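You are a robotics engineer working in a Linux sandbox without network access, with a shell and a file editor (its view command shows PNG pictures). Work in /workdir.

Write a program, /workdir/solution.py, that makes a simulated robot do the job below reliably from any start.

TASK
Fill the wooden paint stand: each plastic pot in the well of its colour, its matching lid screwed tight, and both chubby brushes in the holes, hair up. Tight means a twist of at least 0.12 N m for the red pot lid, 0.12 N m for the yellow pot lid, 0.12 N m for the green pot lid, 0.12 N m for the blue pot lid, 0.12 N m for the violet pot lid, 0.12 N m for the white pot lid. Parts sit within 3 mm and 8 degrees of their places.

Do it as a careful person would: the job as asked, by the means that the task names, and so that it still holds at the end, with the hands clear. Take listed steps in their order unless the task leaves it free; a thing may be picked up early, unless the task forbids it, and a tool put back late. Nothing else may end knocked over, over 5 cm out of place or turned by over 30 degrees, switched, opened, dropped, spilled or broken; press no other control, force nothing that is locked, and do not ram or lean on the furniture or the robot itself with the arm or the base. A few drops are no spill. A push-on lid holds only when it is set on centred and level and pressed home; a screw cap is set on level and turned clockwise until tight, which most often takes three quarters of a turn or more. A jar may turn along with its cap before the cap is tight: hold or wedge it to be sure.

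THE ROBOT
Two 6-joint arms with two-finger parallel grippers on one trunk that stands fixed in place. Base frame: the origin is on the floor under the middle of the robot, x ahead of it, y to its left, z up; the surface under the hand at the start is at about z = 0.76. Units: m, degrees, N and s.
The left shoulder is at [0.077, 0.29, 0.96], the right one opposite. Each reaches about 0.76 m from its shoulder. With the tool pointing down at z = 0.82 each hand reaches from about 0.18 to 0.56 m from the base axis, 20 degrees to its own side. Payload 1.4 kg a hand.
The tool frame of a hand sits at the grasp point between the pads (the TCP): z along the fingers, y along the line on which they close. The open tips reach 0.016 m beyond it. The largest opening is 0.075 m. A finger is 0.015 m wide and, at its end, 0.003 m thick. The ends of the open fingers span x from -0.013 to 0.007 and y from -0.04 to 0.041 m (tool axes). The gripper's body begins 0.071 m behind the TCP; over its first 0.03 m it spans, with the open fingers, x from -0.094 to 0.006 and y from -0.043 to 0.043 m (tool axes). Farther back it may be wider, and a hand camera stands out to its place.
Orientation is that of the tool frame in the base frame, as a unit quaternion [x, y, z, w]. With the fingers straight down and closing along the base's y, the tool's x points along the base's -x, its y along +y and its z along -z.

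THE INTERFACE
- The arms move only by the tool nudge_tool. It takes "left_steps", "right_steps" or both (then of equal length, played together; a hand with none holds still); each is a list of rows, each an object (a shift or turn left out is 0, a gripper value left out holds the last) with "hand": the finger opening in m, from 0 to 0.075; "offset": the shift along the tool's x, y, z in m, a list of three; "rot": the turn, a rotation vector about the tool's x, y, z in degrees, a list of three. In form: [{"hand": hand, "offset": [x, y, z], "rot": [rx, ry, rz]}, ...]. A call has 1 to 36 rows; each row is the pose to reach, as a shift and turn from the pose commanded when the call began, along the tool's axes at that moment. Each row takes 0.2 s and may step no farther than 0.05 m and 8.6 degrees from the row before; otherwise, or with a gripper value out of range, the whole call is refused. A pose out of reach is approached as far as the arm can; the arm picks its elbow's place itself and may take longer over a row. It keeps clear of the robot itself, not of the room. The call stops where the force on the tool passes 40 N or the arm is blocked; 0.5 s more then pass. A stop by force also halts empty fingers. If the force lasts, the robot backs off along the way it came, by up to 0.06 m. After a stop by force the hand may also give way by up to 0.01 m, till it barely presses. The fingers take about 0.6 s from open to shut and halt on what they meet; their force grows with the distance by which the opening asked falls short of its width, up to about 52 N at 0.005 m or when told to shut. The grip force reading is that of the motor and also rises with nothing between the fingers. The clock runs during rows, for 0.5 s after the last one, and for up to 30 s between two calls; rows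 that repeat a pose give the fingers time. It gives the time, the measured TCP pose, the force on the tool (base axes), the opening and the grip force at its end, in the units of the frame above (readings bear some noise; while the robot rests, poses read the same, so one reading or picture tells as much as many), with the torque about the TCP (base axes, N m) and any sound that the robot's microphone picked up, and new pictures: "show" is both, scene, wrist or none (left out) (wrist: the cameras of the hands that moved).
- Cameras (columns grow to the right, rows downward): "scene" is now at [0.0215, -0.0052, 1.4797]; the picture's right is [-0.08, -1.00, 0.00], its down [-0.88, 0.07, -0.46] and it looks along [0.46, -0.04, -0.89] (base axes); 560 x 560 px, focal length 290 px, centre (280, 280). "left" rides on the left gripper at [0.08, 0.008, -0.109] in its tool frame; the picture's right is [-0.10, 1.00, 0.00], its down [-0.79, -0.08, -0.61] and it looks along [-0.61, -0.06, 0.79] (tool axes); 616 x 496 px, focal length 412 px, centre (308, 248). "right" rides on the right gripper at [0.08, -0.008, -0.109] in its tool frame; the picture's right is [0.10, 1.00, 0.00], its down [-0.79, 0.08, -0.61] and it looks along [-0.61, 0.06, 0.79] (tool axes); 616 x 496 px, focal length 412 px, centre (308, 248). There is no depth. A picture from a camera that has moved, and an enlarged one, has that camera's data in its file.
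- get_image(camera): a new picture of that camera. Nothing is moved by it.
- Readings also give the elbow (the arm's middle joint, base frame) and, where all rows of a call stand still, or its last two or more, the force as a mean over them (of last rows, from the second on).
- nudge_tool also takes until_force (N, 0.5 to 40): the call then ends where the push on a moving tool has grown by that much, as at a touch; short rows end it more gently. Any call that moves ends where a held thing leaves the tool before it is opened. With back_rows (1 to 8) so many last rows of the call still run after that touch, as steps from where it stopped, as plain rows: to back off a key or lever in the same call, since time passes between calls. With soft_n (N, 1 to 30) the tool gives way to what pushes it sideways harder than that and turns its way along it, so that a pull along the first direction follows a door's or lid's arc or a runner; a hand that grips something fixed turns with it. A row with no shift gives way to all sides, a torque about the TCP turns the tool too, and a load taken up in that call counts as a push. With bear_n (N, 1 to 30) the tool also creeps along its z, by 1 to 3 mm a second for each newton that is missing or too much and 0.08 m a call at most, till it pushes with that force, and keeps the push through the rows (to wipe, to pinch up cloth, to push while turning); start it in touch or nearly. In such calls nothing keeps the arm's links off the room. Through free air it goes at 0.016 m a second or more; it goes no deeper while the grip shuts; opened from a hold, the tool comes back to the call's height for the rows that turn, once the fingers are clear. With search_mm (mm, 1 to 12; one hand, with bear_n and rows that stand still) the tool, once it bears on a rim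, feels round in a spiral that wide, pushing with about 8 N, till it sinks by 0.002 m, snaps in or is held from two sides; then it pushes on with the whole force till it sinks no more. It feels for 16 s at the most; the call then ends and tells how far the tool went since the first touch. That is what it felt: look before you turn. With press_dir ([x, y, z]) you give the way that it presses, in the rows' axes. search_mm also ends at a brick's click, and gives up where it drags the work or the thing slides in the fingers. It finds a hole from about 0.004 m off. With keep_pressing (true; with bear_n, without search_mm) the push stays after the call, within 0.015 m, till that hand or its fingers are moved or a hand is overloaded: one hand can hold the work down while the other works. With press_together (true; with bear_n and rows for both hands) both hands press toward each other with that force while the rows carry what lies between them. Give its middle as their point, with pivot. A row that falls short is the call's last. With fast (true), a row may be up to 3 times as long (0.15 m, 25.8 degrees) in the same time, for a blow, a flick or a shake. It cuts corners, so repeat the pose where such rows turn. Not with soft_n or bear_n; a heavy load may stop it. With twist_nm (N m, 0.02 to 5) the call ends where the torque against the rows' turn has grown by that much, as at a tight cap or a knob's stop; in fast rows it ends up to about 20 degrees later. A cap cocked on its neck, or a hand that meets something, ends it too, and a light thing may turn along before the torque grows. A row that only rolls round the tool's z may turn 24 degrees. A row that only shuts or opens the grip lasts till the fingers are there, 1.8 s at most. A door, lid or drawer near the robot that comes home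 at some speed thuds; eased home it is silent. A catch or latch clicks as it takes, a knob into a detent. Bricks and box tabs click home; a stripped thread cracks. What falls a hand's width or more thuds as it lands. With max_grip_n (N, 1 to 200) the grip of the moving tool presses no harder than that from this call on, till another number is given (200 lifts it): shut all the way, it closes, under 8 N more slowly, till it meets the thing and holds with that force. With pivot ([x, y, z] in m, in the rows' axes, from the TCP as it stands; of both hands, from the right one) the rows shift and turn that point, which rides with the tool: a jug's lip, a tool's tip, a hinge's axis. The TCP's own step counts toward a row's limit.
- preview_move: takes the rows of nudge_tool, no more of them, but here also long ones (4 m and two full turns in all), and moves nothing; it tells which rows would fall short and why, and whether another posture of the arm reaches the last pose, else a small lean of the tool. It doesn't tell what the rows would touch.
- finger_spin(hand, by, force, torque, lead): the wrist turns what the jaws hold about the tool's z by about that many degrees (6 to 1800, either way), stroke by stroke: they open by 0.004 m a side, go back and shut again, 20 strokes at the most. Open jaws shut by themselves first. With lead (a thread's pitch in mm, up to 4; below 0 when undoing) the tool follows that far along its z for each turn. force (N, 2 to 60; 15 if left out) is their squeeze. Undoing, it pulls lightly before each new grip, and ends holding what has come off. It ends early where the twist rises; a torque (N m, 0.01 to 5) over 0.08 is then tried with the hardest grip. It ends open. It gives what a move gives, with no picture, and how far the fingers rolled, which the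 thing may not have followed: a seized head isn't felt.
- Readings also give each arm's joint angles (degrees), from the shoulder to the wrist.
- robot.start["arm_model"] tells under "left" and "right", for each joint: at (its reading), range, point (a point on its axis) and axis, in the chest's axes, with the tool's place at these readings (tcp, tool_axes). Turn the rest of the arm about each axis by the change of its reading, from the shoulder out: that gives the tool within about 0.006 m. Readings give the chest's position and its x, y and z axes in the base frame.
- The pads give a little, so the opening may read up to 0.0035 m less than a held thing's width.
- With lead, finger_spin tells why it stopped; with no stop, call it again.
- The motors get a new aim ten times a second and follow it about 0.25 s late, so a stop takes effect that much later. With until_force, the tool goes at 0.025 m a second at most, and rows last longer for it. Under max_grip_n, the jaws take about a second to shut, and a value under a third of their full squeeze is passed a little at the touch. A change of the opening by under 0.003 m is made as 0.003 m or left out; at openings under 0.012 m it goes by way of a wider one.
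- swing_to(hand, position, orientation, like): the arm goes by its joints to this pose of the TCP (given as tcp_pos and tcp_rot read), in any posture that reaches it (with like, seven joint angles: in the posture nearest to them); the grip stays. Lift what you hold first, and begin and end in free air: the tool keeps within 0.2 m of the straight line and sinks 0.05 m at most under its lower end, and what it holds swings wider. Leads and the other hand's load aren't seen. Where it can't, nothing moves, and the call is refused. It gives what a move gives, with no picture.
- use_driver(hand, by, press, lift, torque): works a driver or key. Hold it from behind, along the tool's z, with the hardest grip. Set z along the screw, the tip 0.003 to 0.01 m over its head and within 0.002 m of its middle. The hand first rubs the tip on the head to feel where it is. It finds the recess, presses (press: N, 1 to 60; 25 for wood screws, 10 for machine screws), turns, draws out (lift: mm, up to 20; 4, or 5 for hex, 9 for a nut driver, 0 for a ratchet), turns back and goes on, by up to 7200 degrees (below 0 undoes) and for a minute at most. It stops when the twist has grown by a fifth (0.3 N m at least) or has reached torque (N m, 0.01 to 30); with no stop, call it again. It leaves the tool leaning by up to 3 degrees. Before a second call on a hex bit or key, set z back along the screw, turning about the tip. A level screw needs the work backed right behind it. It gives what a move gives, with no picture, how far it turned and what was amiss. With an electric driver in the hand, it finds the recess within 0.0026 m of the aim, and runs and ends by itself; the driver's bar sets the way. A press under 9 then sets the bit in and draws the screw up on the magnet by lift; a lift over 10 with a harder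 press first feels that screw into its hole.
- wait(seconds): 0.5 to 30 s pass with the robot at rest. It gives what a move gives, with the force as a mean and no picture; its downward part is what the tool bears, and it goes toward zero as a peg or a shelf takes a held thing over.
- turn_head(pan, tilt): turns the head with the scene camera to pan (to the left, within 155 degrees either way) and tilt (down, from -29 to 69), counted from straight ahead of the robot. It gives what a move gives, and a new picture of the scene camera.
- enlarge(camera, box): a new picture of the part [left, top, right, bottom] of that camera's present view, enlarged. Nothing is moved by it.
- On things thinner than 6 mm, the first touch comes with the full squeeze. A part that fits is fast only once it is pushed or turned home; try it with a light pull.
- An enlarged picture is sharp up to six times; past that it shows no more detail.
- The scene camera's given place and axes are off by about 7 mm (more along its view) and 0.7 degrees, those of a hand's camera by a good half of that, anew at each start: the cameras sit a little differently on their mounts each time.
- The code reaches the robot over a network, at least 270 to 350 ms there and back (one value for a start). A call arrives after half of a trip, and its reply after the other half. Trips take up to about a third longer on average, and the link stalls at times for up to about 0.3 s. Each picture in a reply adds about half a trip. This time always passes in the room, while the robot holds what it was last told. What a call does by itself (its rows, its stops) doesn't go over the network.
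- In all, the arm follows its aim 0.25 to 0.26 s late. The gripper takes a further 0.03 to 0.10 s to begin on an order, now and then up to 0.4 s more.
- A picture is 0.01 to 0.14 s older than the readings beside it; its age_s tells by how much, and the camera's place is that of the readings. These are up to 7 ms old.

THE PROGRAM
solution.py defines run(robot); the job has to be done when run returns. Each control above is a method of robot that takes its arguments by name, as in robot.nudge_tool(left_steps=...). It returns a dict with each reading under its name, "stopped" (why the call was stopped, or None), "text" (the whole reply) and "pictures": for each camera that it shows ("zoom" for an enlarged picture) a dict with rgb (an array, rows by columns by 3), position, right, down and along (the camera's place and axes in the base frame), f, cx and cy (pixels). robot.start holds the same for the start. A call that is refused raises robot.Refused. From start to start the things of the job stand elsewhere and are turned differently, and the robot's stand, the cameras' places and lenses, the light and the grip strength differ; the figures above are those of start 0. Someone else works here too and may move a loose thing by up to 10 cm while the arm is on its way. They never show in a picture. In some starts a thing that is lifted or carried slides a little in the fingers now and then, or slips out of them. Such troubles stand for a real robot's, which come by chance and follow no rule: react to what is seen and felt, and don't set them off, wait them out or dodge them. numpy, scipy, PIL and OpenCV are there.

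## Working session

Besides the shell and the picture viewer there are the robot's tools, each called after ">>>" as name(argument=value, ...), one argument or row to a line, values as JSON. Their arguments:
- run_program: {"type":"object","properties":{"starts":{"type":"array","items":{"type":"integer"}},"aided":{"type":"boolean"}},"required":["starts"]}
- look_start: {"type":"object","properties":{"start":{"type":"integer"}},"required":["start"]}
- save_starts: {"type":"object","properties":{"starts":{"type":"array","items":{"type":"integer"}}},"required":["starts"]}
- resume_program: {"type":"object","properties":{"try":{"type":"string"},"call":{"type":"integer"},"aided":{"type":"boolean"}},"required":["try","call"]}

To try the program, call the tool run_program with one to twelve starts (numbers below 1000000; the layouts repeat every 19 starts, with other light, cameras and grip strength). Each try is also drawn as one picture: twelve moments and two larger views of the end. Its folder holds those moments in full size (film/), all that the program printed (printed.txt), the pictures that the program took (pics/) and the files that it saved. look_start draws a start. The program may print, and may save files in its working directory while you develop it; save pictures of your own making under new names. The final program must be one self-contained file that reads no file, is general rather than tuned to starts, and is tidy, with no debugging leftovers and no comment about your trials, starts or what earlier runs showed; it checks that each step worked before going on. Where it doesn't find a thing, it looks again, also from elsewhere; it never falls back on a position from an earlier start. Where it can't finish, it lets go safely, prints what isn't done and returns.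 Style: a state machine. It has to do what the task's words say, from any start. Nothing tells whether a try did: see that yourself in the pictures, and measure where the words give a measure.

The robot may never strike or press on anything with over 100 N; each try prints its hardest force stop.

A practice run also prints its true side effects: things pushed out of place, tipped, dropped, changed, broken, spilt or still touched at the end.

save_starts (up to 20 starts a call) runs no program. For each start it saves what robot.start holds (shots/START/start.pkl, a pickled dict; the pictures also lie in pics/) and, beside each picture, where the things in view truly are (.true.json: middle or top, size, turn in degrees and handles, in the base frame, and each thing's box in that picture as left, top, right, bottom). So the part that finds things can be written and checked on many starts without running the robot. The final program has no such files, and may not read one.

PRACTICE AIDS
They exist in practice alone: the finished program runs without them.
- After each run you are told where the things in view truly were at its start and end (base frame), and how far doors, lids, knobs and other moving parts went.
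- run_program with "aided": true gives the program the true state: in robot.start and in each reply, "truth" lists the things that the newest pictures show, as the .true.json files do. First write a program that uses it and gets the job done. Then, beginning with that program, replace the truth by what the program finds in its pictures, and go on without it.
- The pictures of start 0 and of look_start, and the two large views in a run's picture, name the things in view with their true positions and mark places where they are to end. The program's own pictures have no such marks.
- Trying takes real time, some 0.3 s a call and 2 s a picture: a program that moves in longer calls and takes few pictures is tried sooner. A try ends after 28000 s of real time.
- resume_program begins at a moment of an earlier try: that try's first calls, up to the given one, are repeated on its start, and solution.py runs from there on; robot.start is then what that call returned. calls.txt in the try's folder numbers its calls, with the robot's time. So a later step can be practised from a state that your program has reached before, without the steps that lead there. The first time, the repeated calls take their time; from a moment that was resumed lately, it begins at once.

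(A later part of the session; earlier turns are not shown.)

```bash
cd /workdir; cat job.py
```

```text
from see import *

# ---------------------------------------------------------------- what is known of the table

TRUNK = Solid(box((-0.2, -0.45, 0.7), (0.168, 0.45, 0.89)))
STRIP_HALF = 0.12
USUAL_MERIT = {'pot': 0.88, 'lid': 0.92, 'jar': 0.86, 'brush': 0.84}


def credit(thing, merit):
    """Above 0 where a match in a wide view is good enough to be believed."""
    return merit - USUAL_MERIT[thing.kind] + 0.26


def stands_at(thing, spot):
    return norm(thing.pose[:3, 3] - spot[:3, 3]) < 0.02 and angle(thing.pose[:3, 2], Z) < 10


def hole_of(home):
    return home[:3, 3] * [1, 1, 0] + STAND_TOP * Z


class Table:
    """The stand and the things of the job. The bench is the place where the stand was first seen."""

    def __init__(self, stand):
        self.bench = self.stand = stand
        self.paints = {colour: [Thing('pot', colour, None), Thing('lid', colour, None)] for colour in WELLS}
        self.brushes = [Thing('brush', 'chubby', None) for _ in HOLES]
        self.rests = {}

    def things(self):
        return [thing for group in (*self.paints.values(), self.brushes) for thing in group]

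    def placed(self, *but):
        return [thing for thing in self.things() if thing.pose is not None and thing not in but]

    def obstacles(self, *but):
        """The trunk, the stand, whatever lies beyond the things of the job, the brushes' rests and those things."""
        stand = Solid(apply(self.stand, box((*-STAND_HALF, TABLE - STAND_TOP), (*STAND_HALF, 0))))
        farthest = max([0.09] + [apply(inv(self.bench), thing.pose[:3, 3])[0] for thing in self.placed()])
        clutter = Solid(apply(self.bench, box((farthest + 0.045, -0.7, -0.03), (0.7, 0.7, 0.012))))
        return [TRUNK, stand, clutter, *(rest for pair in self.rests.values() for rest in pair), *self.placed(*but)]

    def note(self, thing, place):
        """Records where a thing rests; under a brush that lies high there are two wooden rests."""
        thing.pose = place
        if thing.kind == 'brush' and place is not None and abs(place[2, 3] - ON_RESTS) < 0.007:
            frame = pose(np.array([place[:3, 2], np.cross(Z, place[:3, 2]), Z]).T, place[:3, 3] * [1, 1, 0])
            self.rests[thing] = [Solid(apply(frame, box((x - 0.005, -0.015, TABLE), (x + 0.005, 0.015, 0.782)))) for x in (-0.061, 0.019)]

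    def taken(self, point, *but):
        """Whether a known thing is at a point."""
        return any(thing.distance(point) < 0.006 for thing in self.placed(*but))

    def homes(self, thing):
        """The places in the stand that are meant for a thing."""
        if thing.kind == 'brush':
            return [self.stand @ shift([*hole, -SIZES['brush'][1] - HOLE_DEPTH]) for hole in HOLES]
        return [self.stand @ shift([*WELLS[thing.colour], -SIZES['pot'][1] - WELL_DEPTH])]

    def strip(self):
        """Places on the free strip of the table between the boards, and how handy each is."""
        front = np.clip(0.26 - self.bench[0, 3], -0.135, -0.115)
        ways = np.array(list(product(front + np.arange(0, 0.21, 0.04), np.linspace(-STRIP_HALF, STRIP_HALF, 25), [TABLE - STAND_TOP])))
        places = self.bench @ shift(ways)
        free = self.obstacles()[1].distance(places[:, :3, 3] + 0.01 * Z) > 0.035
        return places[free], front - ways[free, 0]

    def spot(self, thing, wanted_y):
        """A pose for a thing to stand on the free strip."""
        places, handy = self.strip()
        places = places @ shift(-SIZES[thing.kind][1] * Z)
        room = np.min([other.distance(places[:, :3, 3]) for other in self.placed(thing)], 0, initial=1)
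        return places[(handy + 10 * np.minimum(room, 0.075) - np.abs(places[:, 1, 3] - wanted_y)).argmax()]


# ---------------------------------------------------------------- the job

LID_SET, LID_TIGHT, NECK_DEPTH = 0.019, 0.015, 0.006
TABLE_TURN, AIR_TURN = 520, 150
STOP_TWIST, SLIP_TWIST = 0.42, 0.27
CLOSE_MERIT, HELD_MERIT = 0.52, 0.35
PUSH = np.linspace(0.1, 1, 8)[:, None] * [0, 0, -3.5]
RUB = PUSH[-1] + (np.sin(np.radians(np.arange(45, 361, 45)))[:, None] * circle(1.8, 0, 6)[:3, None]).reshape(-1, 3)
PATIENCE = 9
HEAD_LEEWAY = spread(0.01, [0.7, 0.7, 1.4])
CLEAR_SIGHT = np.array([-0.3, 0, 0.95])
CALIBRATION_VIEWS = [(0, 0, 0, 0.27), (70, 15, 60, 0.24), (0, 25, 0, 0.21), (-70, 15, -60, 0.24), (0, 15, 90, 0.19), (20, 15, -90, 0.19)]


class Job:
    def __init__(self, robot):
        self.robot = robot
        readings = dict(robot.start)
        self.arms = [Arm(robot, side, readings) for side in ('left', 'right')]
        self.cameras = {name: Camera(robot, name) for name in ('scene', 'left', 'right')}
        self.table = self.head = self.task = None
        self.calibrated, self.done, self.covered, self.tight = set(), set(), set(), set()
        self.troubles, self.barren, self.widths = Counter(), [], {'pot': [], 'lid': []}
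        self.dice = np.random.default_rng(0)

    def other(self, arm):
        return self.arms[arm is self.arms[0]]

    def holder(self, thing):
        return next((arm for arm in self.arms if arm.load is thing), None)

    def obstacles(self, arm, *but):
        """What an arm has to keep clear of, the other arm included."""
        for each in self.arms:
            if each.load:
                each.load.pose = each.load_pose
        return (self.table.obstacles(arm.load, *but) if self.table else [TRUNK]) + [Solid(part) for part in self.other(arm).parts()]

    def travel(self, arm, goal):
        arm.travel(arm.way_to(goal, self.obstacles(arm)))

    def park(self, arm):
        arm.park(self.obstacles(arm))

    def varied(self, merits):
        """The merits, shaken up after trouble so that another way gets its turn."""
        return merits + 0.12 * min(self.troubles[self.task], 4) * self.dice.random(merits.shape)

    # ------------------------------------------------------------ looking

    def view(self, name, camera, around, arms, parts):
        """A view, enlarged around some points, in which some arms and parts hide what lies behind them."""
        depth = 1 if around is None else apply(inv(camera), around.mean(0))[2] + 0.005
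        limbs = [filled(part, 0.008) for arm in arms for part in arm.parts()]
        limbs = [points[(0.02 < ahead) & (ahead < depth)] for points in limbs for ahead in [apply(inv(camera), points)[:, 2]]]
        return self.cameras[name].view(camera, around, [part for part in parts + limbs if len(part) > 2])

    def look(self, arm, around=None):
        arm.settle()
        return self.view(arm.side, arm.camera, around, [self.other(arm)], arm.parts()[:5])

    def look_down(self, around):
        return self.view('scene', self.head, around, self.arms, [TRUNK.corners])

    def look_at(self, arm, thing, margin):
        return self.look(arm, (apply(thing.pose, thing.outline())[:, None] + circle(margin, 0, 4)).reshape(-1, 3))

    def go_over(self, arm, point, yaw, lean, toward, height):
        """Brings a camera over a point, or as near as the arm can."""
        root = arm.model.root[:3, 3]
        bearing = np.degrees(np.arctan2(*(point - root)[1::-1]))
        tool = spin(bearing + toward) @ spin(-lean, Y) @ spin(yaw - toward) @ pose(DOWN)
        sight = apply(tool, unit(CLEAR_SIGHT))
        tool = shift(point + sight * height / sight[2] - apply(tool, arm.model.mount[:3, 3])) @ tool
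        while arm.model.margin(tool) < 4 and norm(tool[:2, 3] - root[:2]) > 0.2:
            tool[:2, 3] += 0.01 * unit(root[:2] - tool[:2, 3])
        self.travel(arm, tool)

    def go_to_see(self, arm, thing, points, eye, near, tilts):
        """Brings a camera to see some points at a thing from another side than an eye does, with the arm close to a pose."""
        target, mount, ways = points.mean(0), arm.model.mount, directions(tilts, 15)
        sight = pose(along(CLEAR_SIGHT, np.zeros(3))[:3, :3], mount[:3, 3])
        tools = along(-ways, target)[:, None] @ SPINS[::2] @ shift(-0.21 * Z) @ inv(sight)
        rays = points + np.linspace(0.1, 0.9, 17)[:, None, None, None] * (target + 0.21 * ways[:, None] - points)
        open_air = ramp(np.min([obstacle.distance(rays.reshape(-1, 3)) for obstacle in self.obstacles(arm, thing)], 0), 0, 0.008)
        seen = open_air.reshape(rays.shape[:-1]).min(0)[:, None] * self.cameras[arm.side].shows(mount, hand_parts(arm.opening)[:5], apply(inv(tools), points))
        if thing.kind == 'brush':
            axis = thing.pose[:3, 2]
            apart = 90 - np.abs(90 - angle(np.cross(ways, axis), np.cross(eye - target, axis)))
            sides = ramp(apart, 10, 55) * ramp(norm(np.cross(ways, axis)), 0.4, 0.85)
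        else:
            sides = ramp(angle(ways, eye - target), 10, 38)
        merits = self.varied(4 * seen.mean(-1) + 2 * sides[:, None] - 0.3 * norm(arm.model.joints(tools) - arm.model.joints(near)))
        usable = (arm.model.margin(tools) > 4) & (seen.mean(-1) > 0.4)
        tools = tools[usable][np.argsort(-merits[usable])]
        for first in range(0, len(tools), 60):
            free = clearance(tools[first:first + 60], arm.outline(), self.obstacles(arm), BOARD, 0.03) > 0.022
            for tool in tools[first:first + 60][free][:6]:
                path = arm.way_to(tool, self.obstacles(arm))
                if path is not None:
                    return arm.travel(path)
        raise Trouble(f'the {arm.side} hand finds no place to look from')

    def anchor(self, view):
        """How far a view's camera is off, by the stand that it shows; None if that is not where it should be."""
        seen = find_stand(view, self.table.stand, 0.03, spread(0.003, [0.3, 0.3, 0.6]))
        if seen is not None and norm(seen[:3, 3] - self.table.stand[:3, 3]) < 0.015:
            return self.table.stand @ inv(seen)

    def missed(self, thing):
        """Forgets a thing that a close look does not show, unless it is felt in a hand; gives the trouble."""
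        if not self.holder(thing):
            self.barren.append(Thing(thing.kind, thing.colour, thing.pose))
            thing.pose = None
        return Trouble(f'the {thing} is not seen where it should be')

    def find_resting(self, views, thing):
        """Updates where a thing rests, if close views show it; tells whether they do."""
        place, merit = find_again(views, thing)
        if merit > CLOSE_MERIT:
            place = right_way_up(views[0], place) if thing.kind == 'lid' else place
            stands = thing.kind != 'brush' and angle(place[:3, 2], Z) < 7
            self.table.note(thing, aligned(thing.pose, shift(place[:3, 3]) if stands else place))
        return merit > CLOSE_MERIT

    def find_held(self, views, holder, leeway):
        """Updates where a thing is in a hand, if close views show it; tells whether they do."""
        thing = holder.load
        holder.check_grip(thing)
        place, merit = find_near(views, thing, holder.load_pose, leeway, holder.tool)
        if merit > HELD_MERIT:
            thing.pose = aligned(holder.load_pose, place)
        return merit > HELD_MERIT

    def measure_load(self, arm):
        """Checks the grip; a brush lies in line with the hand's camera, which cannot tell how it has turned."""
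        arm.check_grip(arm.load)
        arm.load.pose = arm.load_pose
        if arm.load.kind != 'brush':
            self.find_held([self.look_at(arm, arm.load, 0.01)], arm, spread([0.002, 0.001, 0.002], [1, 5, 1]))
            arm.grip = inv(arm.tool) @ arm.load.pose

    def views_of_brush(self, arm, brush, hole, eye):
        """Two views, set right by the stand, of an upright brush and its hole: from another side than an eye's, and from a third."""
        stand_end = apply(self.table.stand, box((-0.06, -0.115, 0.002), (0.06, -0.08, 0.002))[::2])
        points, views = np.r_[apply(brush.pose, np.linspace(-0.05, 0.03, 6)[:, None] * Z), hole + circle(0.025, 0.002, 4), stand_end], []
        for _ in range(4):
            self.go_to_see(arm, brush, points, eye, arm.tool, (35, 45, 55, 65))
            view = self.look(arm, hole + box((-0.07, -0.07, -0.01), (0.07, 0.07, 0.13)))
            error, eye = self.anchor(view.behind([*self.done, brush])), view.eye
            if error is not None:
                view.camera = error @ view.camera
                views.append(view.of(brush, self.done))
            if len(views) == 2:
                self.park(arm)
                return views
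        raise Trouble('the stand is not where it was')

    def confirm(self, areas):
        """Confirms the things where they were, in views of level areas; forgets those that are gone."""
        table = self.table
        planted = [brush for brush in table.placed() if brush.kind == 'brush' and brush.pose[2, 2] > 0.9]
        for thing in table.placed(*self.done, *planted, *(arm.load for arm in self.arms)):
            view = min(areas, key=lambda area: norm(area[1].mean(0) - thing.pose[:3, 3]))[0]
            place, merit = find_at(view, thing, thing.mark, table.stand, thing.pose)
            table.note(thing, place if credit(thing, merit) > 0.03 else None)

    def search(self, areas):
        """Seeks the things whose places are not known, in views of level areas."""
        for colour, group in self.table.paints.items():
            lost = [thing for thing in group if thing.pose is None]
            if colour in self.covered and len(lost) == len(group):
                kinds = ['jar'] if colour in self.tight else ['jar', 'pot', 'lid']
                found = self.candidates(areas, [Thing(kind, colour, None) for kind in kinds])
                if found:
                    group[:] = lost = [Thing(kind, colour, None) for kind in (['jar'] if found[0].kind == 'jar' else ['pot', 'lid'])]
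            self.assign(lost, areas)
        self.assign([brush for brush in self.table.brushes if brush.pose is None], areas)

    def candidates(self, areas, sought):
        """Believable matches for things of one colour, the best first."""
        found = []
        for (view, corners), kind in product(areas, sorted({thing.kind for thing in sought})):
            for seed in seeds(view, Thing(kind, sought[0].colour, None), corners.min(0), corners.max(0)):
                if not self.table.taken(seed):
                    thing = Thing(kind, sought[0].colour, None)
                    thing.pose, merit = find_at(view, thing, seed, self.table.stand)
                    if credit(thing, merit) > 0:
                        doubt = sum(str(other) == str(thing) and other.distance(thing.pose[:3, 3]) < 0.02 for other in self.barren)
                        found.append((credit(thing, merit) - 0.12 * doubt, thing))
        return [thing for merit, thing in sorted(found, key=lambda entry: -entry[0]) if merit > 0]

    def assign(self, lost, areas):
        for match in self.candidates(areas, lost):
            thing = next((thing for thing in lost if thing.kind == match.kind and thing.pose is None), None)
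            if thing and not self.table.taken(match.pose[:3, 3]):
                self.table.note(thing, match.pose)
< truncated lines 275-493 >
        return False

    # ------------------------------------------------------------ states: each gives the next one

    def set_up(self):
        """Finds the stand, whose place sets the frame of all later measures."""
        for arm in self.arms:
            self.park(arm)
        pan, tilt = [(0, 60), (15, 52), (-15, 66)][self.troubles[None] % 3]
        head = camera_pose(self.robot.turn_head(pan=pan, tilt=tilt)['pictures']['scene'])
        middle = shift([0.48, 0, STAND_TOP])
        view = self.cameras['scene'].view(head, apply(middle, box((-0.23, -0.25, 0), (0.23, 0.25, 0))))
        rough = spot_stand(view, middle, 0.3, range(-30, 31, 6))
        self.cameras['scene'].balance(view, rough)
        seen = find_stand(view, rough, 0.03, HEAD_LEEWAY)
        if seen is None:
            raise Trouble('the stand is not seen')
        stand = aligned(seen, shift(view.at_height(seen[:3, 3], STAND_TOP)))
        self.table, self.head = Table(stand), stand @ inv(seen) @ head
        return self.survey

    def survey(self):
        """Looks the table over with the head."""
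        for arm in self.arms:
            self.park(arm)
        table = self.table
        corners = [apply(table.bench, box((-0.2, y - 0.2, 0), (0.16, y + 0.2, 0))) for y in (0, 0.36, -0.36)]
        areas = [(self.look_down(around), around) for around in corners]
        seen = find_stand(areas[0][0], table.stand, 0.12, HEAD_LEEWAY)
        if seen is not None:
            stand = aligned(seen, shift(areas[0][0].at_height(seen[:3, 3], STAND_TOP)))
            if norm(apply(stand, circle(0.1)) - apply(table.stand, circle(0.1))).max() > 0.003:
                for thing in self.done:
                    thing.pose = stand @ inv(table.stand) @ thing.pose
                table.stand = stand
        self.confirm(areas)
        self.search(areas)
        return self.calibrate if len(self.calibrated) < 2 else self.choose

    def calibrate(self):
        """Learns an arm's errors from pictures of the stand."""
        arm = next(arm for arm in self.arms if arm not in self.calibrated)
        stand, joints, cameras, miss = self.table.stand, [], [], 1
        arm.model.errors = arm.model.MEAN
        for way in CALIBRATION_VIEWS:
            self.go_over(arm, stand[:3, 3] + 0.02 * Y, *way)
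            view = self.look(arm)
            rough = spot_stand(view, stand, 0.05, range(-9, 10, 3))
            self.cameras[arm.side].balance(view, rough)
            seen = find_stand(view, rough, 0.05, spread(0.01, [5, 5, 10]))
            if seen is not None:
                joints.append(arm.joints)
                cameras.append(stand @ inv(seen) @ view.camera)
                miss = arm.model.learn(np.array(joints), np.array(cameras))
        if len(joints) < 5 or miss > 0.003:
            raise Trouble(f'the {arm.side} arm does not agree with its camera')
        self.calibrated.add(arm)
        self.park(arm)
        return self.calibrate if len(self.calibrated) < 2 else self.choose

    def undone(self):
        """The tasks that are left: colours, then brushes."""
        table = self.table
        return [colour for colour, group in table.paints.items() if group[0] not in self.done] + [brush for brush in table.brushes if brush not in self.done]

    def choose(self):
        """Keeps to a task through three troubles, then tries the others first; standing brushes would be in the way."""
        tasks = [task for task in self.undone() if self.troubles[task] < PATIENCE]
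        self.task = min(tasks, key=lambda task: self.troubles[task] // 3 + 1.5 * (task not in WELLS), default=None)
        group = self.table.paints.get(self.task, [self.task])
        if any(arm.load and arm.load not in group for arm in self.arms):
            return self.put_aside
        if self.task is None:
            return None
        if any(thing.pose is None for thing in group):
            return self.seek
        if self.task in self.table.brushes:
            planted = any(norm(self.task.pose - home).max() < 1e-6 for home in self.table.homes(self.task))
            return self.inspect_brush if planted else self.plant_brush
        return self.seat_jar if self.task in self.tight else self.stage_pot

    def seek(self):
        """Looks for missing things farther out with the head, then from the hands."""
        table = self.table
        for arm, way in [(None, 0), *product(self.arms, [(-0.08, 0.04), (0.08, 0.04), (0.08, 0.3), (-0.1, 0.3)])]:
            if arm is None:
                corners = [apply(table.bench, box((x - 0.2, y - 0.2, 0), (x + 0.2, y + 0.2, 0))) for x, y in product((-0.05, 0.25), (-0.55, -0.18, 0.18, 0.55))]
                self.search([(self.look_down(around), around) for around in corners])
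            elif not arm.load:
                middle = apply(table.bench, [way[0], way[1] * arm.sign, 0])
                self.park(self.other(arm))
                self.go_over(arm, middle, 0, 15, 0, 0.29)
                self.search([(self.look(arm), middle + box((-0.16, -0.2, 0), (0.16, 0.2, 0)))])
            missing = [str(thing) for thing in table.paints.get(self.task, [self.task]) if thing.pose is None]
            if not missing:
                return self.choose
        self.troubles[self.task] += 2
        self.barren.clear()
        raise Trouble('not found: ' + ', '.join(missing))

    def stage_pot(self):
        """Stands the pot where a hand can turn a lid on it."""
        pot, *lid = self.table.paints[self.task]
        spot = self.table.spot(pot, -0.04)
        if self.holder(pot) or not stands_at(pot, spot):
            if lid and self.holder(lid[0]):
                return self.put_aside
            self.set_down(self.bring(pot, spot), spot)
        return self.set_lid if lid else self.screw_lid

    def set_lid(self):
        pot, lid = self.table.paints[self.task]
        arm = self.bring(lid, shift(pot.pose[:3, 3] + LID_SET * Z), pot)
        goal = self.hover(arm, shift(pot.pose[:3, 3] + LID_SET * Z), pot, unveil=True)
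        above = arm.aim
        for _ in range(3):
            self.measure_load(arm)
            view = self.look(arm, apply(pot.pose, pot.outline() * 1.7)).behind([lid])
            if not self.find_resting([view], pot):
                raise self.missed(pot)
            if angle(pot.pose[:3, 2], Z) > 15:
                raise Trouble(f'the {pot} does not stand')
            pot.pose = seat(view, pot, shift(pot.pose[:3, 3]), TABLE)
            goal = aligned(goal, shift(pot.pose[:3, 3] + LID_SET * Z))
            self.covered.add(self.task)
            if self.insert(arm, goal, NECK_DEPTH, 3):
                arm.release()
                self.table.paints[self.task] = [Thing('jar', self.task, shift([*lid.pose[:2, 3], pot.pose[2, 3]]))]
                return self.screw_lid
            arm.move(above, 0.008)
        raise Trouble(f'the {lid} does not go onto its pot')

    def screw_lid(self):
        """Screws the lid most of the way on, and sees that the pot comes along when it is lifted."""
        jar = self.table.paints[self.task][0]
        lid = Thing('lid', jar.colour, shift(jar.pose[:3, 3] + LID_SET * Z))
        grasp = pose(DOWN, 0.0115 * Z)
        strokes = {arm: arm.stroke(lid.pose, grasp, self.table.obstacles(jar)) for arm in self.arms}
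        arm = max(self.arms, key=lambda arm: min(len(strokes[arm]), 36) - 5 * norm(arm.tool[:3, 3] - lid.pose[:3, 3]))
        stroke = strokes[arm]
        if len(stroke) < 12:
            raise Trouble(f'no hand can turn the {lid}')
        self.park(self.other(arm))
        arm.set_opening(lid.opening)
        self.travel(arm, shift(0.045 * Z) @ lid.pose @ stroke[0] @ grasp)
        place, merit = find_near([self.look_at(arm, lid, 0.015)], lid, lid.pose, spread([0.01, 0.01, 0.002], 3), lid.pose @ stroke[0] @ grasp)
        if merit < CLOSE_MERIT:
            raise Trouble(f'the {lid} is not on its pot')
        lid.pose = shift(place[:3, 3])
        self.twirl(arm, lid, stroke, grasp)
        pot = Thing('pot', jar.colour, shift([*lid.pose[:2, 3], jar.pose[2, 3]]))
        arm.load, arm.grip = jar, arm.grip @ shift(-LID_TIGHT * Z)
        arm.move(shift(0.05 * Z) @ arm.aim, 0.006)
        if find_again([self.look(arm, apply(pot.pose, pot.outline() * 1.7))], pot)[1] > CLOSE_MERIT:
            arm.load, arm.grip = lid, arm.grip @ shift(LID_TIGHT * Z)
            self.table.paints[self.task] = [pot, lid]
            raise Trouble(f'the {lid} has not taken hold')
        self.measure_load(arm)
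        return self.tighten_lid

    def tighten_lid(self):
        """One hand holds the pot from below and feels the twist while the other turns the lid."""
        jar = self.table.paints[self.task][0]
        arm, grasps = self.holder(jar), GRASPS['jar'][0]
        helper = self.other(arm)
        self.meet(arm, np.where((grasps[:, 2, 2] > 0.999) & (grasps[:, 2, 3] < 0), 0, -np.inf), AIR_TURN)
        tight = any(self.wring(arm, helper) for _ in range(4))
        helper.release()
        self.park(helper)
        if not tight:
            raise Trouble(f'the {jar.colour} lid does not come tight')
        self.tight.add(self.task)
        self.measure_load(arm)
        return self.seat_jar

    def seat_jar(self):
        jar = self.table.paints[self.task][0]
        home = self.table.homes(jar)[0]
        arm = self.bring(jar, home)
        home = self.hover(arm, home)
        above = arm.aim
        for _ in range(2):
            self.measure_load(arm)
            error = self.anchor(self.look(arm).behind([jar, *self.done]))
            if error is None:
                raise Trouble('the stand is not where it was')
            if self.insert(arm, inv(error) @ home, WELL_DEPTH, 7):
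                arm.release()
                jar.pose = home
                return self.inspect_jar
            arm.move(above, 0.008)
        raise Trouble(f'the {jar} does not go into its well')

    def inspect_jar(self):
        """Sees with the head, the hands clear, that the jar stands in its well."""
        jar = self.table.paints[self.task][0]
        for arm in self.arms:
            self.park(arm)
        place, merit = find_home([self.look_down(apply(jar.pose, jar.outline() * 1.3)).of(jar, self.done)], jar, jar.pose)
        print('  INSPECT', jar, '%.2f' % merit, (place - jar.pose)[:3, 3] * 1e3, 'tilt %.1f' % angle(place[:3, 2], Z))
        if merit < 0.4:
            raise Trouble(f'the {jar} is not seen in its well')
        self.done.add(jar)
        return self.survey

    def plant_brush(self):
        brush = self.task
        home = next(home for home in self.table.homes(brush) if not self.table.taken(home[:3, 3], brush))
        arm = self.bring(brush, home)
        home, foot = self.hover(arm, home, height=HOLE_DEPTH + 0.035), SIZES['brush'][1] * Z
        for _ in range(3):
            arm.glide(shift((HOLE_DEPTH + 0.018) * Z) @ aligned(arm.load_pose, home) @ inv(arm.grip))
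            brush.pose = expected = arm.load_pose
            if not self.find_held(self.views_of_brush(self.other(arm), brush, hole_of(home), arm.camera[:3, 3]), arm, spread(0.003, 3)):
                raise self.missed(brush)
            arm.grip = inv(arm.tool) @ brush.pose
            if norm(apply(brush.pose, foot) - apply(expected, foot)) < 0.008 and self.insert(arm, home, HOLE_DEPTH, 7):
                upright = shift((apply(arm.load_pose, foot) - apply(home, foot)) * [1, 1, 0]) @ aligned(arm.load_pose, home)
                arm.glide(upright @ inv(arm.grip))
                arm.release()
                brush.pose = home
                return self.inspect_brush
        raise Trouble(f'the {brush} does not go into its hole')

    def inspect_brush(self):
        """Sees from two sides that the brush stands upright in its hole."""
        brush, home = self.task, self.task.pose
        for arm in self.arms[::-1]:
            self.park(self.other(arm))
            place, merit = find_home(self.views_of_brush(arm, brush, hole_of(home), self.head[:3, 3]), brush, home)
            print('  INSPECT', brush, '%.2f' % merit, (place - home)[:3, 3] * 1e3, 'tilt %.1f' % angle(place[:3, 2], Z))
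            if merit > 0.45 and norm((place - home)[:2, 3]) < 0.0025:
                self.done.add(brush)
                return self.survey
        brush.pose = place if merit > 0.45 else None
        raise Trouble(f'the {brush} does not stand upright in its hole')

    def recover(self):
        """Lets go of what is not properly held, and draws the fingers away from what they stand around."""
        for arm in self.arms[::1 if self.arms[0].load and self.arms[0].grip[2, 2] > 0 else -1]:
            thing = arm.load
            if thing and not arm.fits(thing):
                arm.load = None
                thing.pose = thing.pose if self.holder(thing) else None
                arm.withdraw(thing.opening)
            elif thing and (self.other(arm).load is thing or thing not in self.table.things()):
                arm.release()
            elif not thing and self.table and any(other.distance(apply(arm.tool, 0.01 * Z)) < 0.012 for other in self.table.placed()):
                arm.withdraw(min(max(arm.opening + 0.012, 0.028), 0.075))
        return self.survey if self.table else self.set_up

    def put_aside(self):
        """Sets down what a hand holds on the free strip, standing or lying as its grip allows."""
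        arm = next(arm for arm in self.arms if arm.load)
        thing = arm.load
        strip, handy = self.table.strip()
        lying = shift(thing.radius * Z) @ spin(np.array([0.0, 180, 90, 270])) @ spin(90.0, Y)
        standing = shift(-SIZES[thing.kind][1] * Z)
        stances = {'brush': lying[2:], 'lid': [standing, standing @ pose(DOWN)]}.get(thing.kind, [standing, *lying])
        places = (strip[::3, None] @ np.array(stances)).reshape(-1, 4, 4)
        rooms = clearance(places, thing.outline(), self.table.obstacles(thing), 0, 0.04)
        merits = 10 * rooms + (handy[::3, None] - 0.02 * np.arange(len(stances))).ravel() - 0.1 * np.abs(places[:, 1, 3])
        for drop, i in product((0.001, 0.006, 0.012, 0.02, 0.03), np.argsort(-merits)):
            goal = shift(drop * Z) @ places[i]
            if rooms[i] > 0.01 and np.isfinite(self.rate_load(arm, goal).max()):
                arm.glide(self.hover(arm, goal, height=0.025) @ inv(arm.grip))
                arm.release()
                return self.survey
        raise Trouble(f'there is no place to put the {thing} down')

    def run(self, state):
        while state:
            try:
                state = state()
            except (Trouble, self.robot.Refused) as trouble:
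                print('trouble:', trouble)
                self.troubles[self.task] += 1
                state = self.recover if self.troubles[self.task] < PATIENCE + 4 else None
        for task in self.undone() if self.table else ['the stand was not found']:
            print('not done:', task)


def run(robot):
    job = Job(robot)
    job.run(job.set_up)
```

```bash
cd /workdir; sed -n 272,496p job.py
```

```text
            thing = next((thing for thing in lost if thing.kind == match.kind and thing.pose is None), None)
            if thing and not self.table.taken(match.pose[:3, 3]):
                self.table.note(thing, match.pose)

    # ------------------------------------------------------------ getting a thing into the right grip

    def rate_at(self, arm, thing, place, grasps, *but):
        """Merit of each grasp, at each spin, of a thing that stands at a place."""
        on_strip = abs(apply(inv(self.table.bench), place[:3, 3])[1]) < STRIP_HALF + 0.005
        floor = TABLE if on_strip else np.clip(Thing(thing.kind, None, place).bottom(), TABLE, BOARD)
        return rate(arm.model, place @ SPINS @ grasps[:, None], thing.opening, self.table.obstacles(thing, *but), floor)

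    def rate_load(self, arm, place, *but):
        return self.rate_at(arm, arm.load, place, inv(arm.grip)[None], *but)[0]

    def take(self, arm, thing, tool, find, tilts):
        """Looks at a thing from two sides and grips it close to a planned pose, unless it lies otherwise than thought."""
        grasp, back = inv(thing.pose) @ tool, shift(-APPROACH * Z)

        def turned():
            return angle((thing.pose @ grasp)[:3, :3].T, tool[:3, :3].T).max()

        arm.set_opening(thing.opening)
        spine = np.linspace(*SIZES[thing.kind][1:], 8)[1:-1, None] * Z
        points = apply(thing.pose, spine) + thing.radius * directions([0, 90, 180], 90)
        self.go_to_see(arm, thing, points, apply(tool @ back, arm.model.mount[:3, 3]), tool @ back, tilts)
        aside = [view for view in [self.look_at(arm, thing, 0.025)] if find([view])]
        if turned() > 25:
            return False
        self.travel(arm, thing.pose @ grasp @ back)
        if not find([self.look_at(arm, thing, 0.012 if aside else 0.025), *aside]):
            raise self.missed(thing)
        if turned() > 12:
            return False
        arm.glide(thing.pose @ grasp @ shift(-0.035 * Z), 0.02)
        arm.glide(thing.pose @ grasp)
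        arm.shut_on(thing)
        return True

    def pick_up(self, thing, prospects):
        grasps, merits = GRASPS[thing.kind]
        totals = self.varied(np.array([self.rate_at(arm, thing, thing.pose, grasps) + (merits + prospects[arm])[:, None] for arm in self.arms]))
        if not np.isfinite(totals.max()):
            raise Trouble(f'no hand can get at the {thing}')
        side, grasp, spun = np.unravel_index(totals.argmax(), totals.shape)
        arm = self.arms[side]
        self.park(self.other(arm))
        if self.take(arm, thing, thing.pose @ SPINS[spun] @ grasps[grasp], lambda views: self.find_resting(views, thing), (0, 15, 30, 45, 55)):
            self.feel_end(arm)
            arm.move(shift(0.04 * Z) @ arm.aim, 0.008)
            self.measure_load(arm)

    def feel_end(self, arm):
        """The ends of the white jar look alike, but a lid is wider than a pot."""
        thing = arm.load
        if thing.kind in self.widths:
            self.widths[thing.kind].append(arm.opening)
        elif thing.colour == 'white':
            by_lid = arm.opening > np.mean([np.median(widths) for widths in self.widths.values()])
            if by_lid != (apply(inv(arm.grip), 0.009 * Z)[2] > 0.004):
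                arm.grip = arm.grip @ pose(DOWN, sum(SIZES['jar'][1:]) * Z)

    def meet(self, giver, prospects, sweep=0):
        """The free hand grips what the other one holds, in the air, where that one can turn it through a sweep."""
        taker, thing = self.other(giver), giver.load
        grasps, merits = GRASPS[thing.kind]
        merits, spins = merits + prospects, SPINS[::2]
        held = inv(giver.grip)
        solids = [Solid(apply(held, part)) for part in hand_parts(giver.opening)]
        tools = (spins @ grasps[np.isfinite(merits), None]).reshape(-1, 4, 4)
        gaps = np.min([clearance(tools @ shift(-back * Z), hand_outline(opening), solids, -1)
                       for back, opening in ((0, giver.opening), (0, thing.opening), (0.03, thing.opening))], 0)
        merits = np.repeat(merits[np.isfinite(merits)], len(spins)) + np.where(gaps > 0.003, 2 * ramp(gaps, 0, 0.012), -np.inf)
        best = np.argsort(-merits)[:60]
        tools, merits = tools[best], merits[best]
        x, obstacles = self.table.bench[0, 3], self.table.obstacles(thing)
        points = np.array(list(product((x - 0.12, x - 0.06, x), (-0.03, 0, 0.03), (0.87, 0.9, 0.94, 0.98))))
        places = (along(directions(range(0, 181, 30), 30), points[:, None])[:, :, None] @ spins).reshape(-1, 4, 4)
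        swept = spin(-np.arange(0, sweep + 1, 30.0)) @ held
        for tool in swept:
            places = places[(giver.model.margin(places @ tool) > 3) & (apply(places @ tool, WRIST_FROM_TOOL)[:, 2] > 0.88)]
        for tool in swept:
            places = places[clearance(places @ tool, giver.outline(), obstacles, BOARD) > 0.015]
        aims = places[:, None] @ tools
        wrists = apply(aims, WRIST_FROM_TOOL)
        margins = np.minimum(taker.model.margin(aims), giver.model.margin(places @ held)[:, None])
        apart = taker.sign * (wrists - apply(places @ held, WRIST_FROM_TOOL)[:, None])[..., 1]
        totals = self.varied(merits + 2 * ramp(margins, 3, 14) + 2 * ramp(apart, 0.1, 0.35) - 12 * places[:, None, 2, 3])
        totals[(margins < 3) | (apart < 0.12) | (wrists[..., 2] < 0.88)] = -np.inf
        for i, j in zip(*np.unravel_index(np.argsort(-totals, axis=None)[:1000], totals.shape)):
            way = aims[i, j] @ shift([0 * Z, -APPROACH * Z])
            if np.isfinite(totals[i, j]) and taker.model.margin(way[1]) > -5:
                if clearance(way, hand_outline(thing.opening), obstacles, BOARD).min() > 0.018:
                    break
        else:
            raise Trouble(f'the hands cannot meet at the {thing}')
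        self.park(taker)
        self.travel(giver, places[i] @ held)
        thing.pose = giver.load_pose
        if not self.take(taker, thing, thing.pose @ tools[j], lambda views: self.find_held(views, giver, spread(0.005, 3)), (30, 45, 60, 75, 90)):
            giver.grip = inv(giver.tool) @ thing.pose
            raise Trouble(f'the {thing} has turned in the {giver.side} hand')

    def hover(self, arm, goal, *but, height=HOVER, unveil=False):
        """Brings the load over a goal, a brush from the side; gives the goal, spun to suit.

        To unveil the goal, the load keeps as far aside as it takes for the hand's camera to see past it.
        """
        tools = goal @ SPINS @ inv(arm.grip)
        merits = self.rate_load(arm, goal, *but) - 0.03 * norm(arm.model.joints(tools) - arm.joints)
        best = self.varied(merits + np.abs(tools[:, 1, 2]) * (arm.load.kind == 'brush')).argmax()
        down = (tools[best] @ arm.model.mount)[:3, 1]
        aside = unveil * max(0.034 - 0.06 * down[2], 0) * unit(down * [1, 1, 0])
        self.park(self.other(arm))
        self.travel(arm, shift(height * Z + aside) @ tools[best])
        return goal @ SPINS[best]

    def set_down(self, arm, goal):
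        goal = self.hover(arm, goal, height=0.025)
        self.measure_load(arm)
        arm.glide(shift(0.003 * Z) @ aligned(arm.load_pose, goal) @ inv(arm.grip))
        arm.press(0.008)
        arm.release()

    def bring(self, thing, goal, *but):
        """Gets a thing into a hand that can set it at a goal, by way of the table or the other hand if need be."""
        grasps = GRASPS[thing.kind][0]
        for _ in range(7):
            holder = self.holder(thing)
            if holder and self.rate_load(holder, goal, *but).max() > 0.5:
                return holder
            spot = self.table.spot(thing, 0)
            final = {arm: self.rate_at(arm, thing, goal, grasps, *but).max(1) for arm in self.arms}
            staged = thing.kind == 'brush' or (not holder and stands_at(thing, spot))
            interim = {arm: -np.inf if staged else self.rate_at(arm, thing, spot, grasps).max(1) for arm in self.arms}
            leaves_top_free = grasps[:, 2, 2] * (thing.kind != 'brush') - 30 * grasps[:, 2, 3] * (thing.kind == 'pot')
            prospects = {arm: np.maximum(2 * final[arm] - 0.5, np.maximum(interim[arm], leaves_top_free - 3)) for arm in self.arms}
            if not holder:
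                self.pick_up(thing, prospects)
            elif not staged and self.rate_load(holder, spot).max() > 0.5:
                self.set_down(holder, spot)
            else:
                self.meet(holder, prospects[self.other(holder)])
                holder.release()
                self.park(holder)
                self.measure_load(self.other(holder))
        raise Trouble(f'no grip on the {thing} suits its place')

    def land(self, arm, goal):
        """Brings the load's foot to a pose; the joints stick and slip, so that may take several approaches."""
        foot = SIZES[arm.load.kind][1] * Z
        for count in range(4):
            if count:
                arm.move(shift(0.016 * Z) @ arm.aim, 0.005)
            arm.glide(goal @ inv(arm.grip), 0.005)
            if norm((apply(arm.load_pose, foot) - apply(goal, foot))[:2]) < 0.0009:
                break

    def insert(self, arm, goal, depth, tries):
        """Lowers the load to a goal of which the last depth lies in or over another part; tells if it went home.

        Where it meets the rim it is tried a little aside, first along the line of sight, which pictures tell worst.
        """
        goal, ahead = aligned(arm.load_pose, goal), 0.002 * unit(arm.camera[:3, 2] * [1, 1, 0])

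        def height():
            return arm.load_pose[2, 3] - goal[2, 3]

        for beside in np.r_[[0 * Z], apply(spin(np.array([0.0, 180, 60, 240, 120, 300])), ahead)][:tries]:
            self.land(arm, shift(beside + (depth + 0.004) * Z) @ goal)
            arm.press(height() - depth + 0.005)
            touch = arm.aim
            arm.bear(touch, PUSH)
            if depth > NECK_DEPTH and height() > depth - 0.004:
                arm.bear(touch, RUB)
            if height() < depth - 0.002:
                arm.move(shift(-(depth + 0.003) * Z) @ touch, 0.0025)
            arm.check_grip(arm.load)
            self.landed = beside
            if height() < min(depth / 2, 0.005):
                return True
            arm.move(shift((depth + 0.022) * Z) @ goal @ inv(arm.grip), 0.005)
        return False

    def twirl(self, arm, lid, stroke, grasp):
        """Turns a lid in strokes, pressing so that its pot stays; a jar that turns as a whole soon walks off."""
        turned, first = 0, lid.pose
        while True:
            arm.glide(lid.pose @ stroke[0] @ grasp, 0.006)
            arm.shut_on(lid)
            held, centre = inv(lid.pose @ stroke[0]) @ arm.tool, shift(arm.load_pose[:3, 3])
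            arm.press(0.025)
            for part in np.array_split(stroke[1:], (len(stroke) + 8) // 10):
                arm.go(shift(-0.028 * Z) @ centre @ part @ held)
                turned += STROKE_STEP * len(part)
                lid.pose = shift(arm.load_pose[:3, 3])
                if turned > TABLE_TURN or (turned > 150 and norm((lid.pose - first)[:2, 3]) > 0.012):
                    return arm.move(arm.tool, 0.005)
            arm.move(arm.tool, 0.005)
            arm.load = None
            arm.set_opening(lid.opening)
            arm.go(shift(0.012 * Z) @ lid.pose @ stroke[::-1] @ grasp)

    def wring(self, arm, helper):
        """Turns a lid through one stroke while the helper holds the pot and feels the twist; tells if it came tight."""
        helper.settle()
        axis, start, idle = arm.load_pose, arm.aim, helper.torque
        turned, twists = 0, [0]
        while turned < AIR_TURN:
            turned += 3 if twists[-1] < SLIP_TWIST else 1.5
            arm.go([axis @ spin(-turned) @ inv(axis) @ start])
            helper.check_grip(helper.load)
            twists.append(abs(helper.torque - idle))
            if twists[-1] > STOP_TWIST or min(twists[-10:]) > SLIP_TWIST:
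                print('  twists', turned, ' '.join('%d' % (100 * t) for t in twists))
                return True
        print('  twists', turned, ' '.join('%d' % (100 * t) for t in twists))
        arm.set_opening(helper.load.opening)
        arm.go(axis @ spin(np.arange(-turned, 10, STROKE_STEP)) @ inv(axis) @ start)
        arm.glide(axis @ inv(arm.grip))
        arm.set_opening(0)
        arm.check_grip(helper.load)
        return False

    # ------------------------------------------------------------ states: each gives the next one
```

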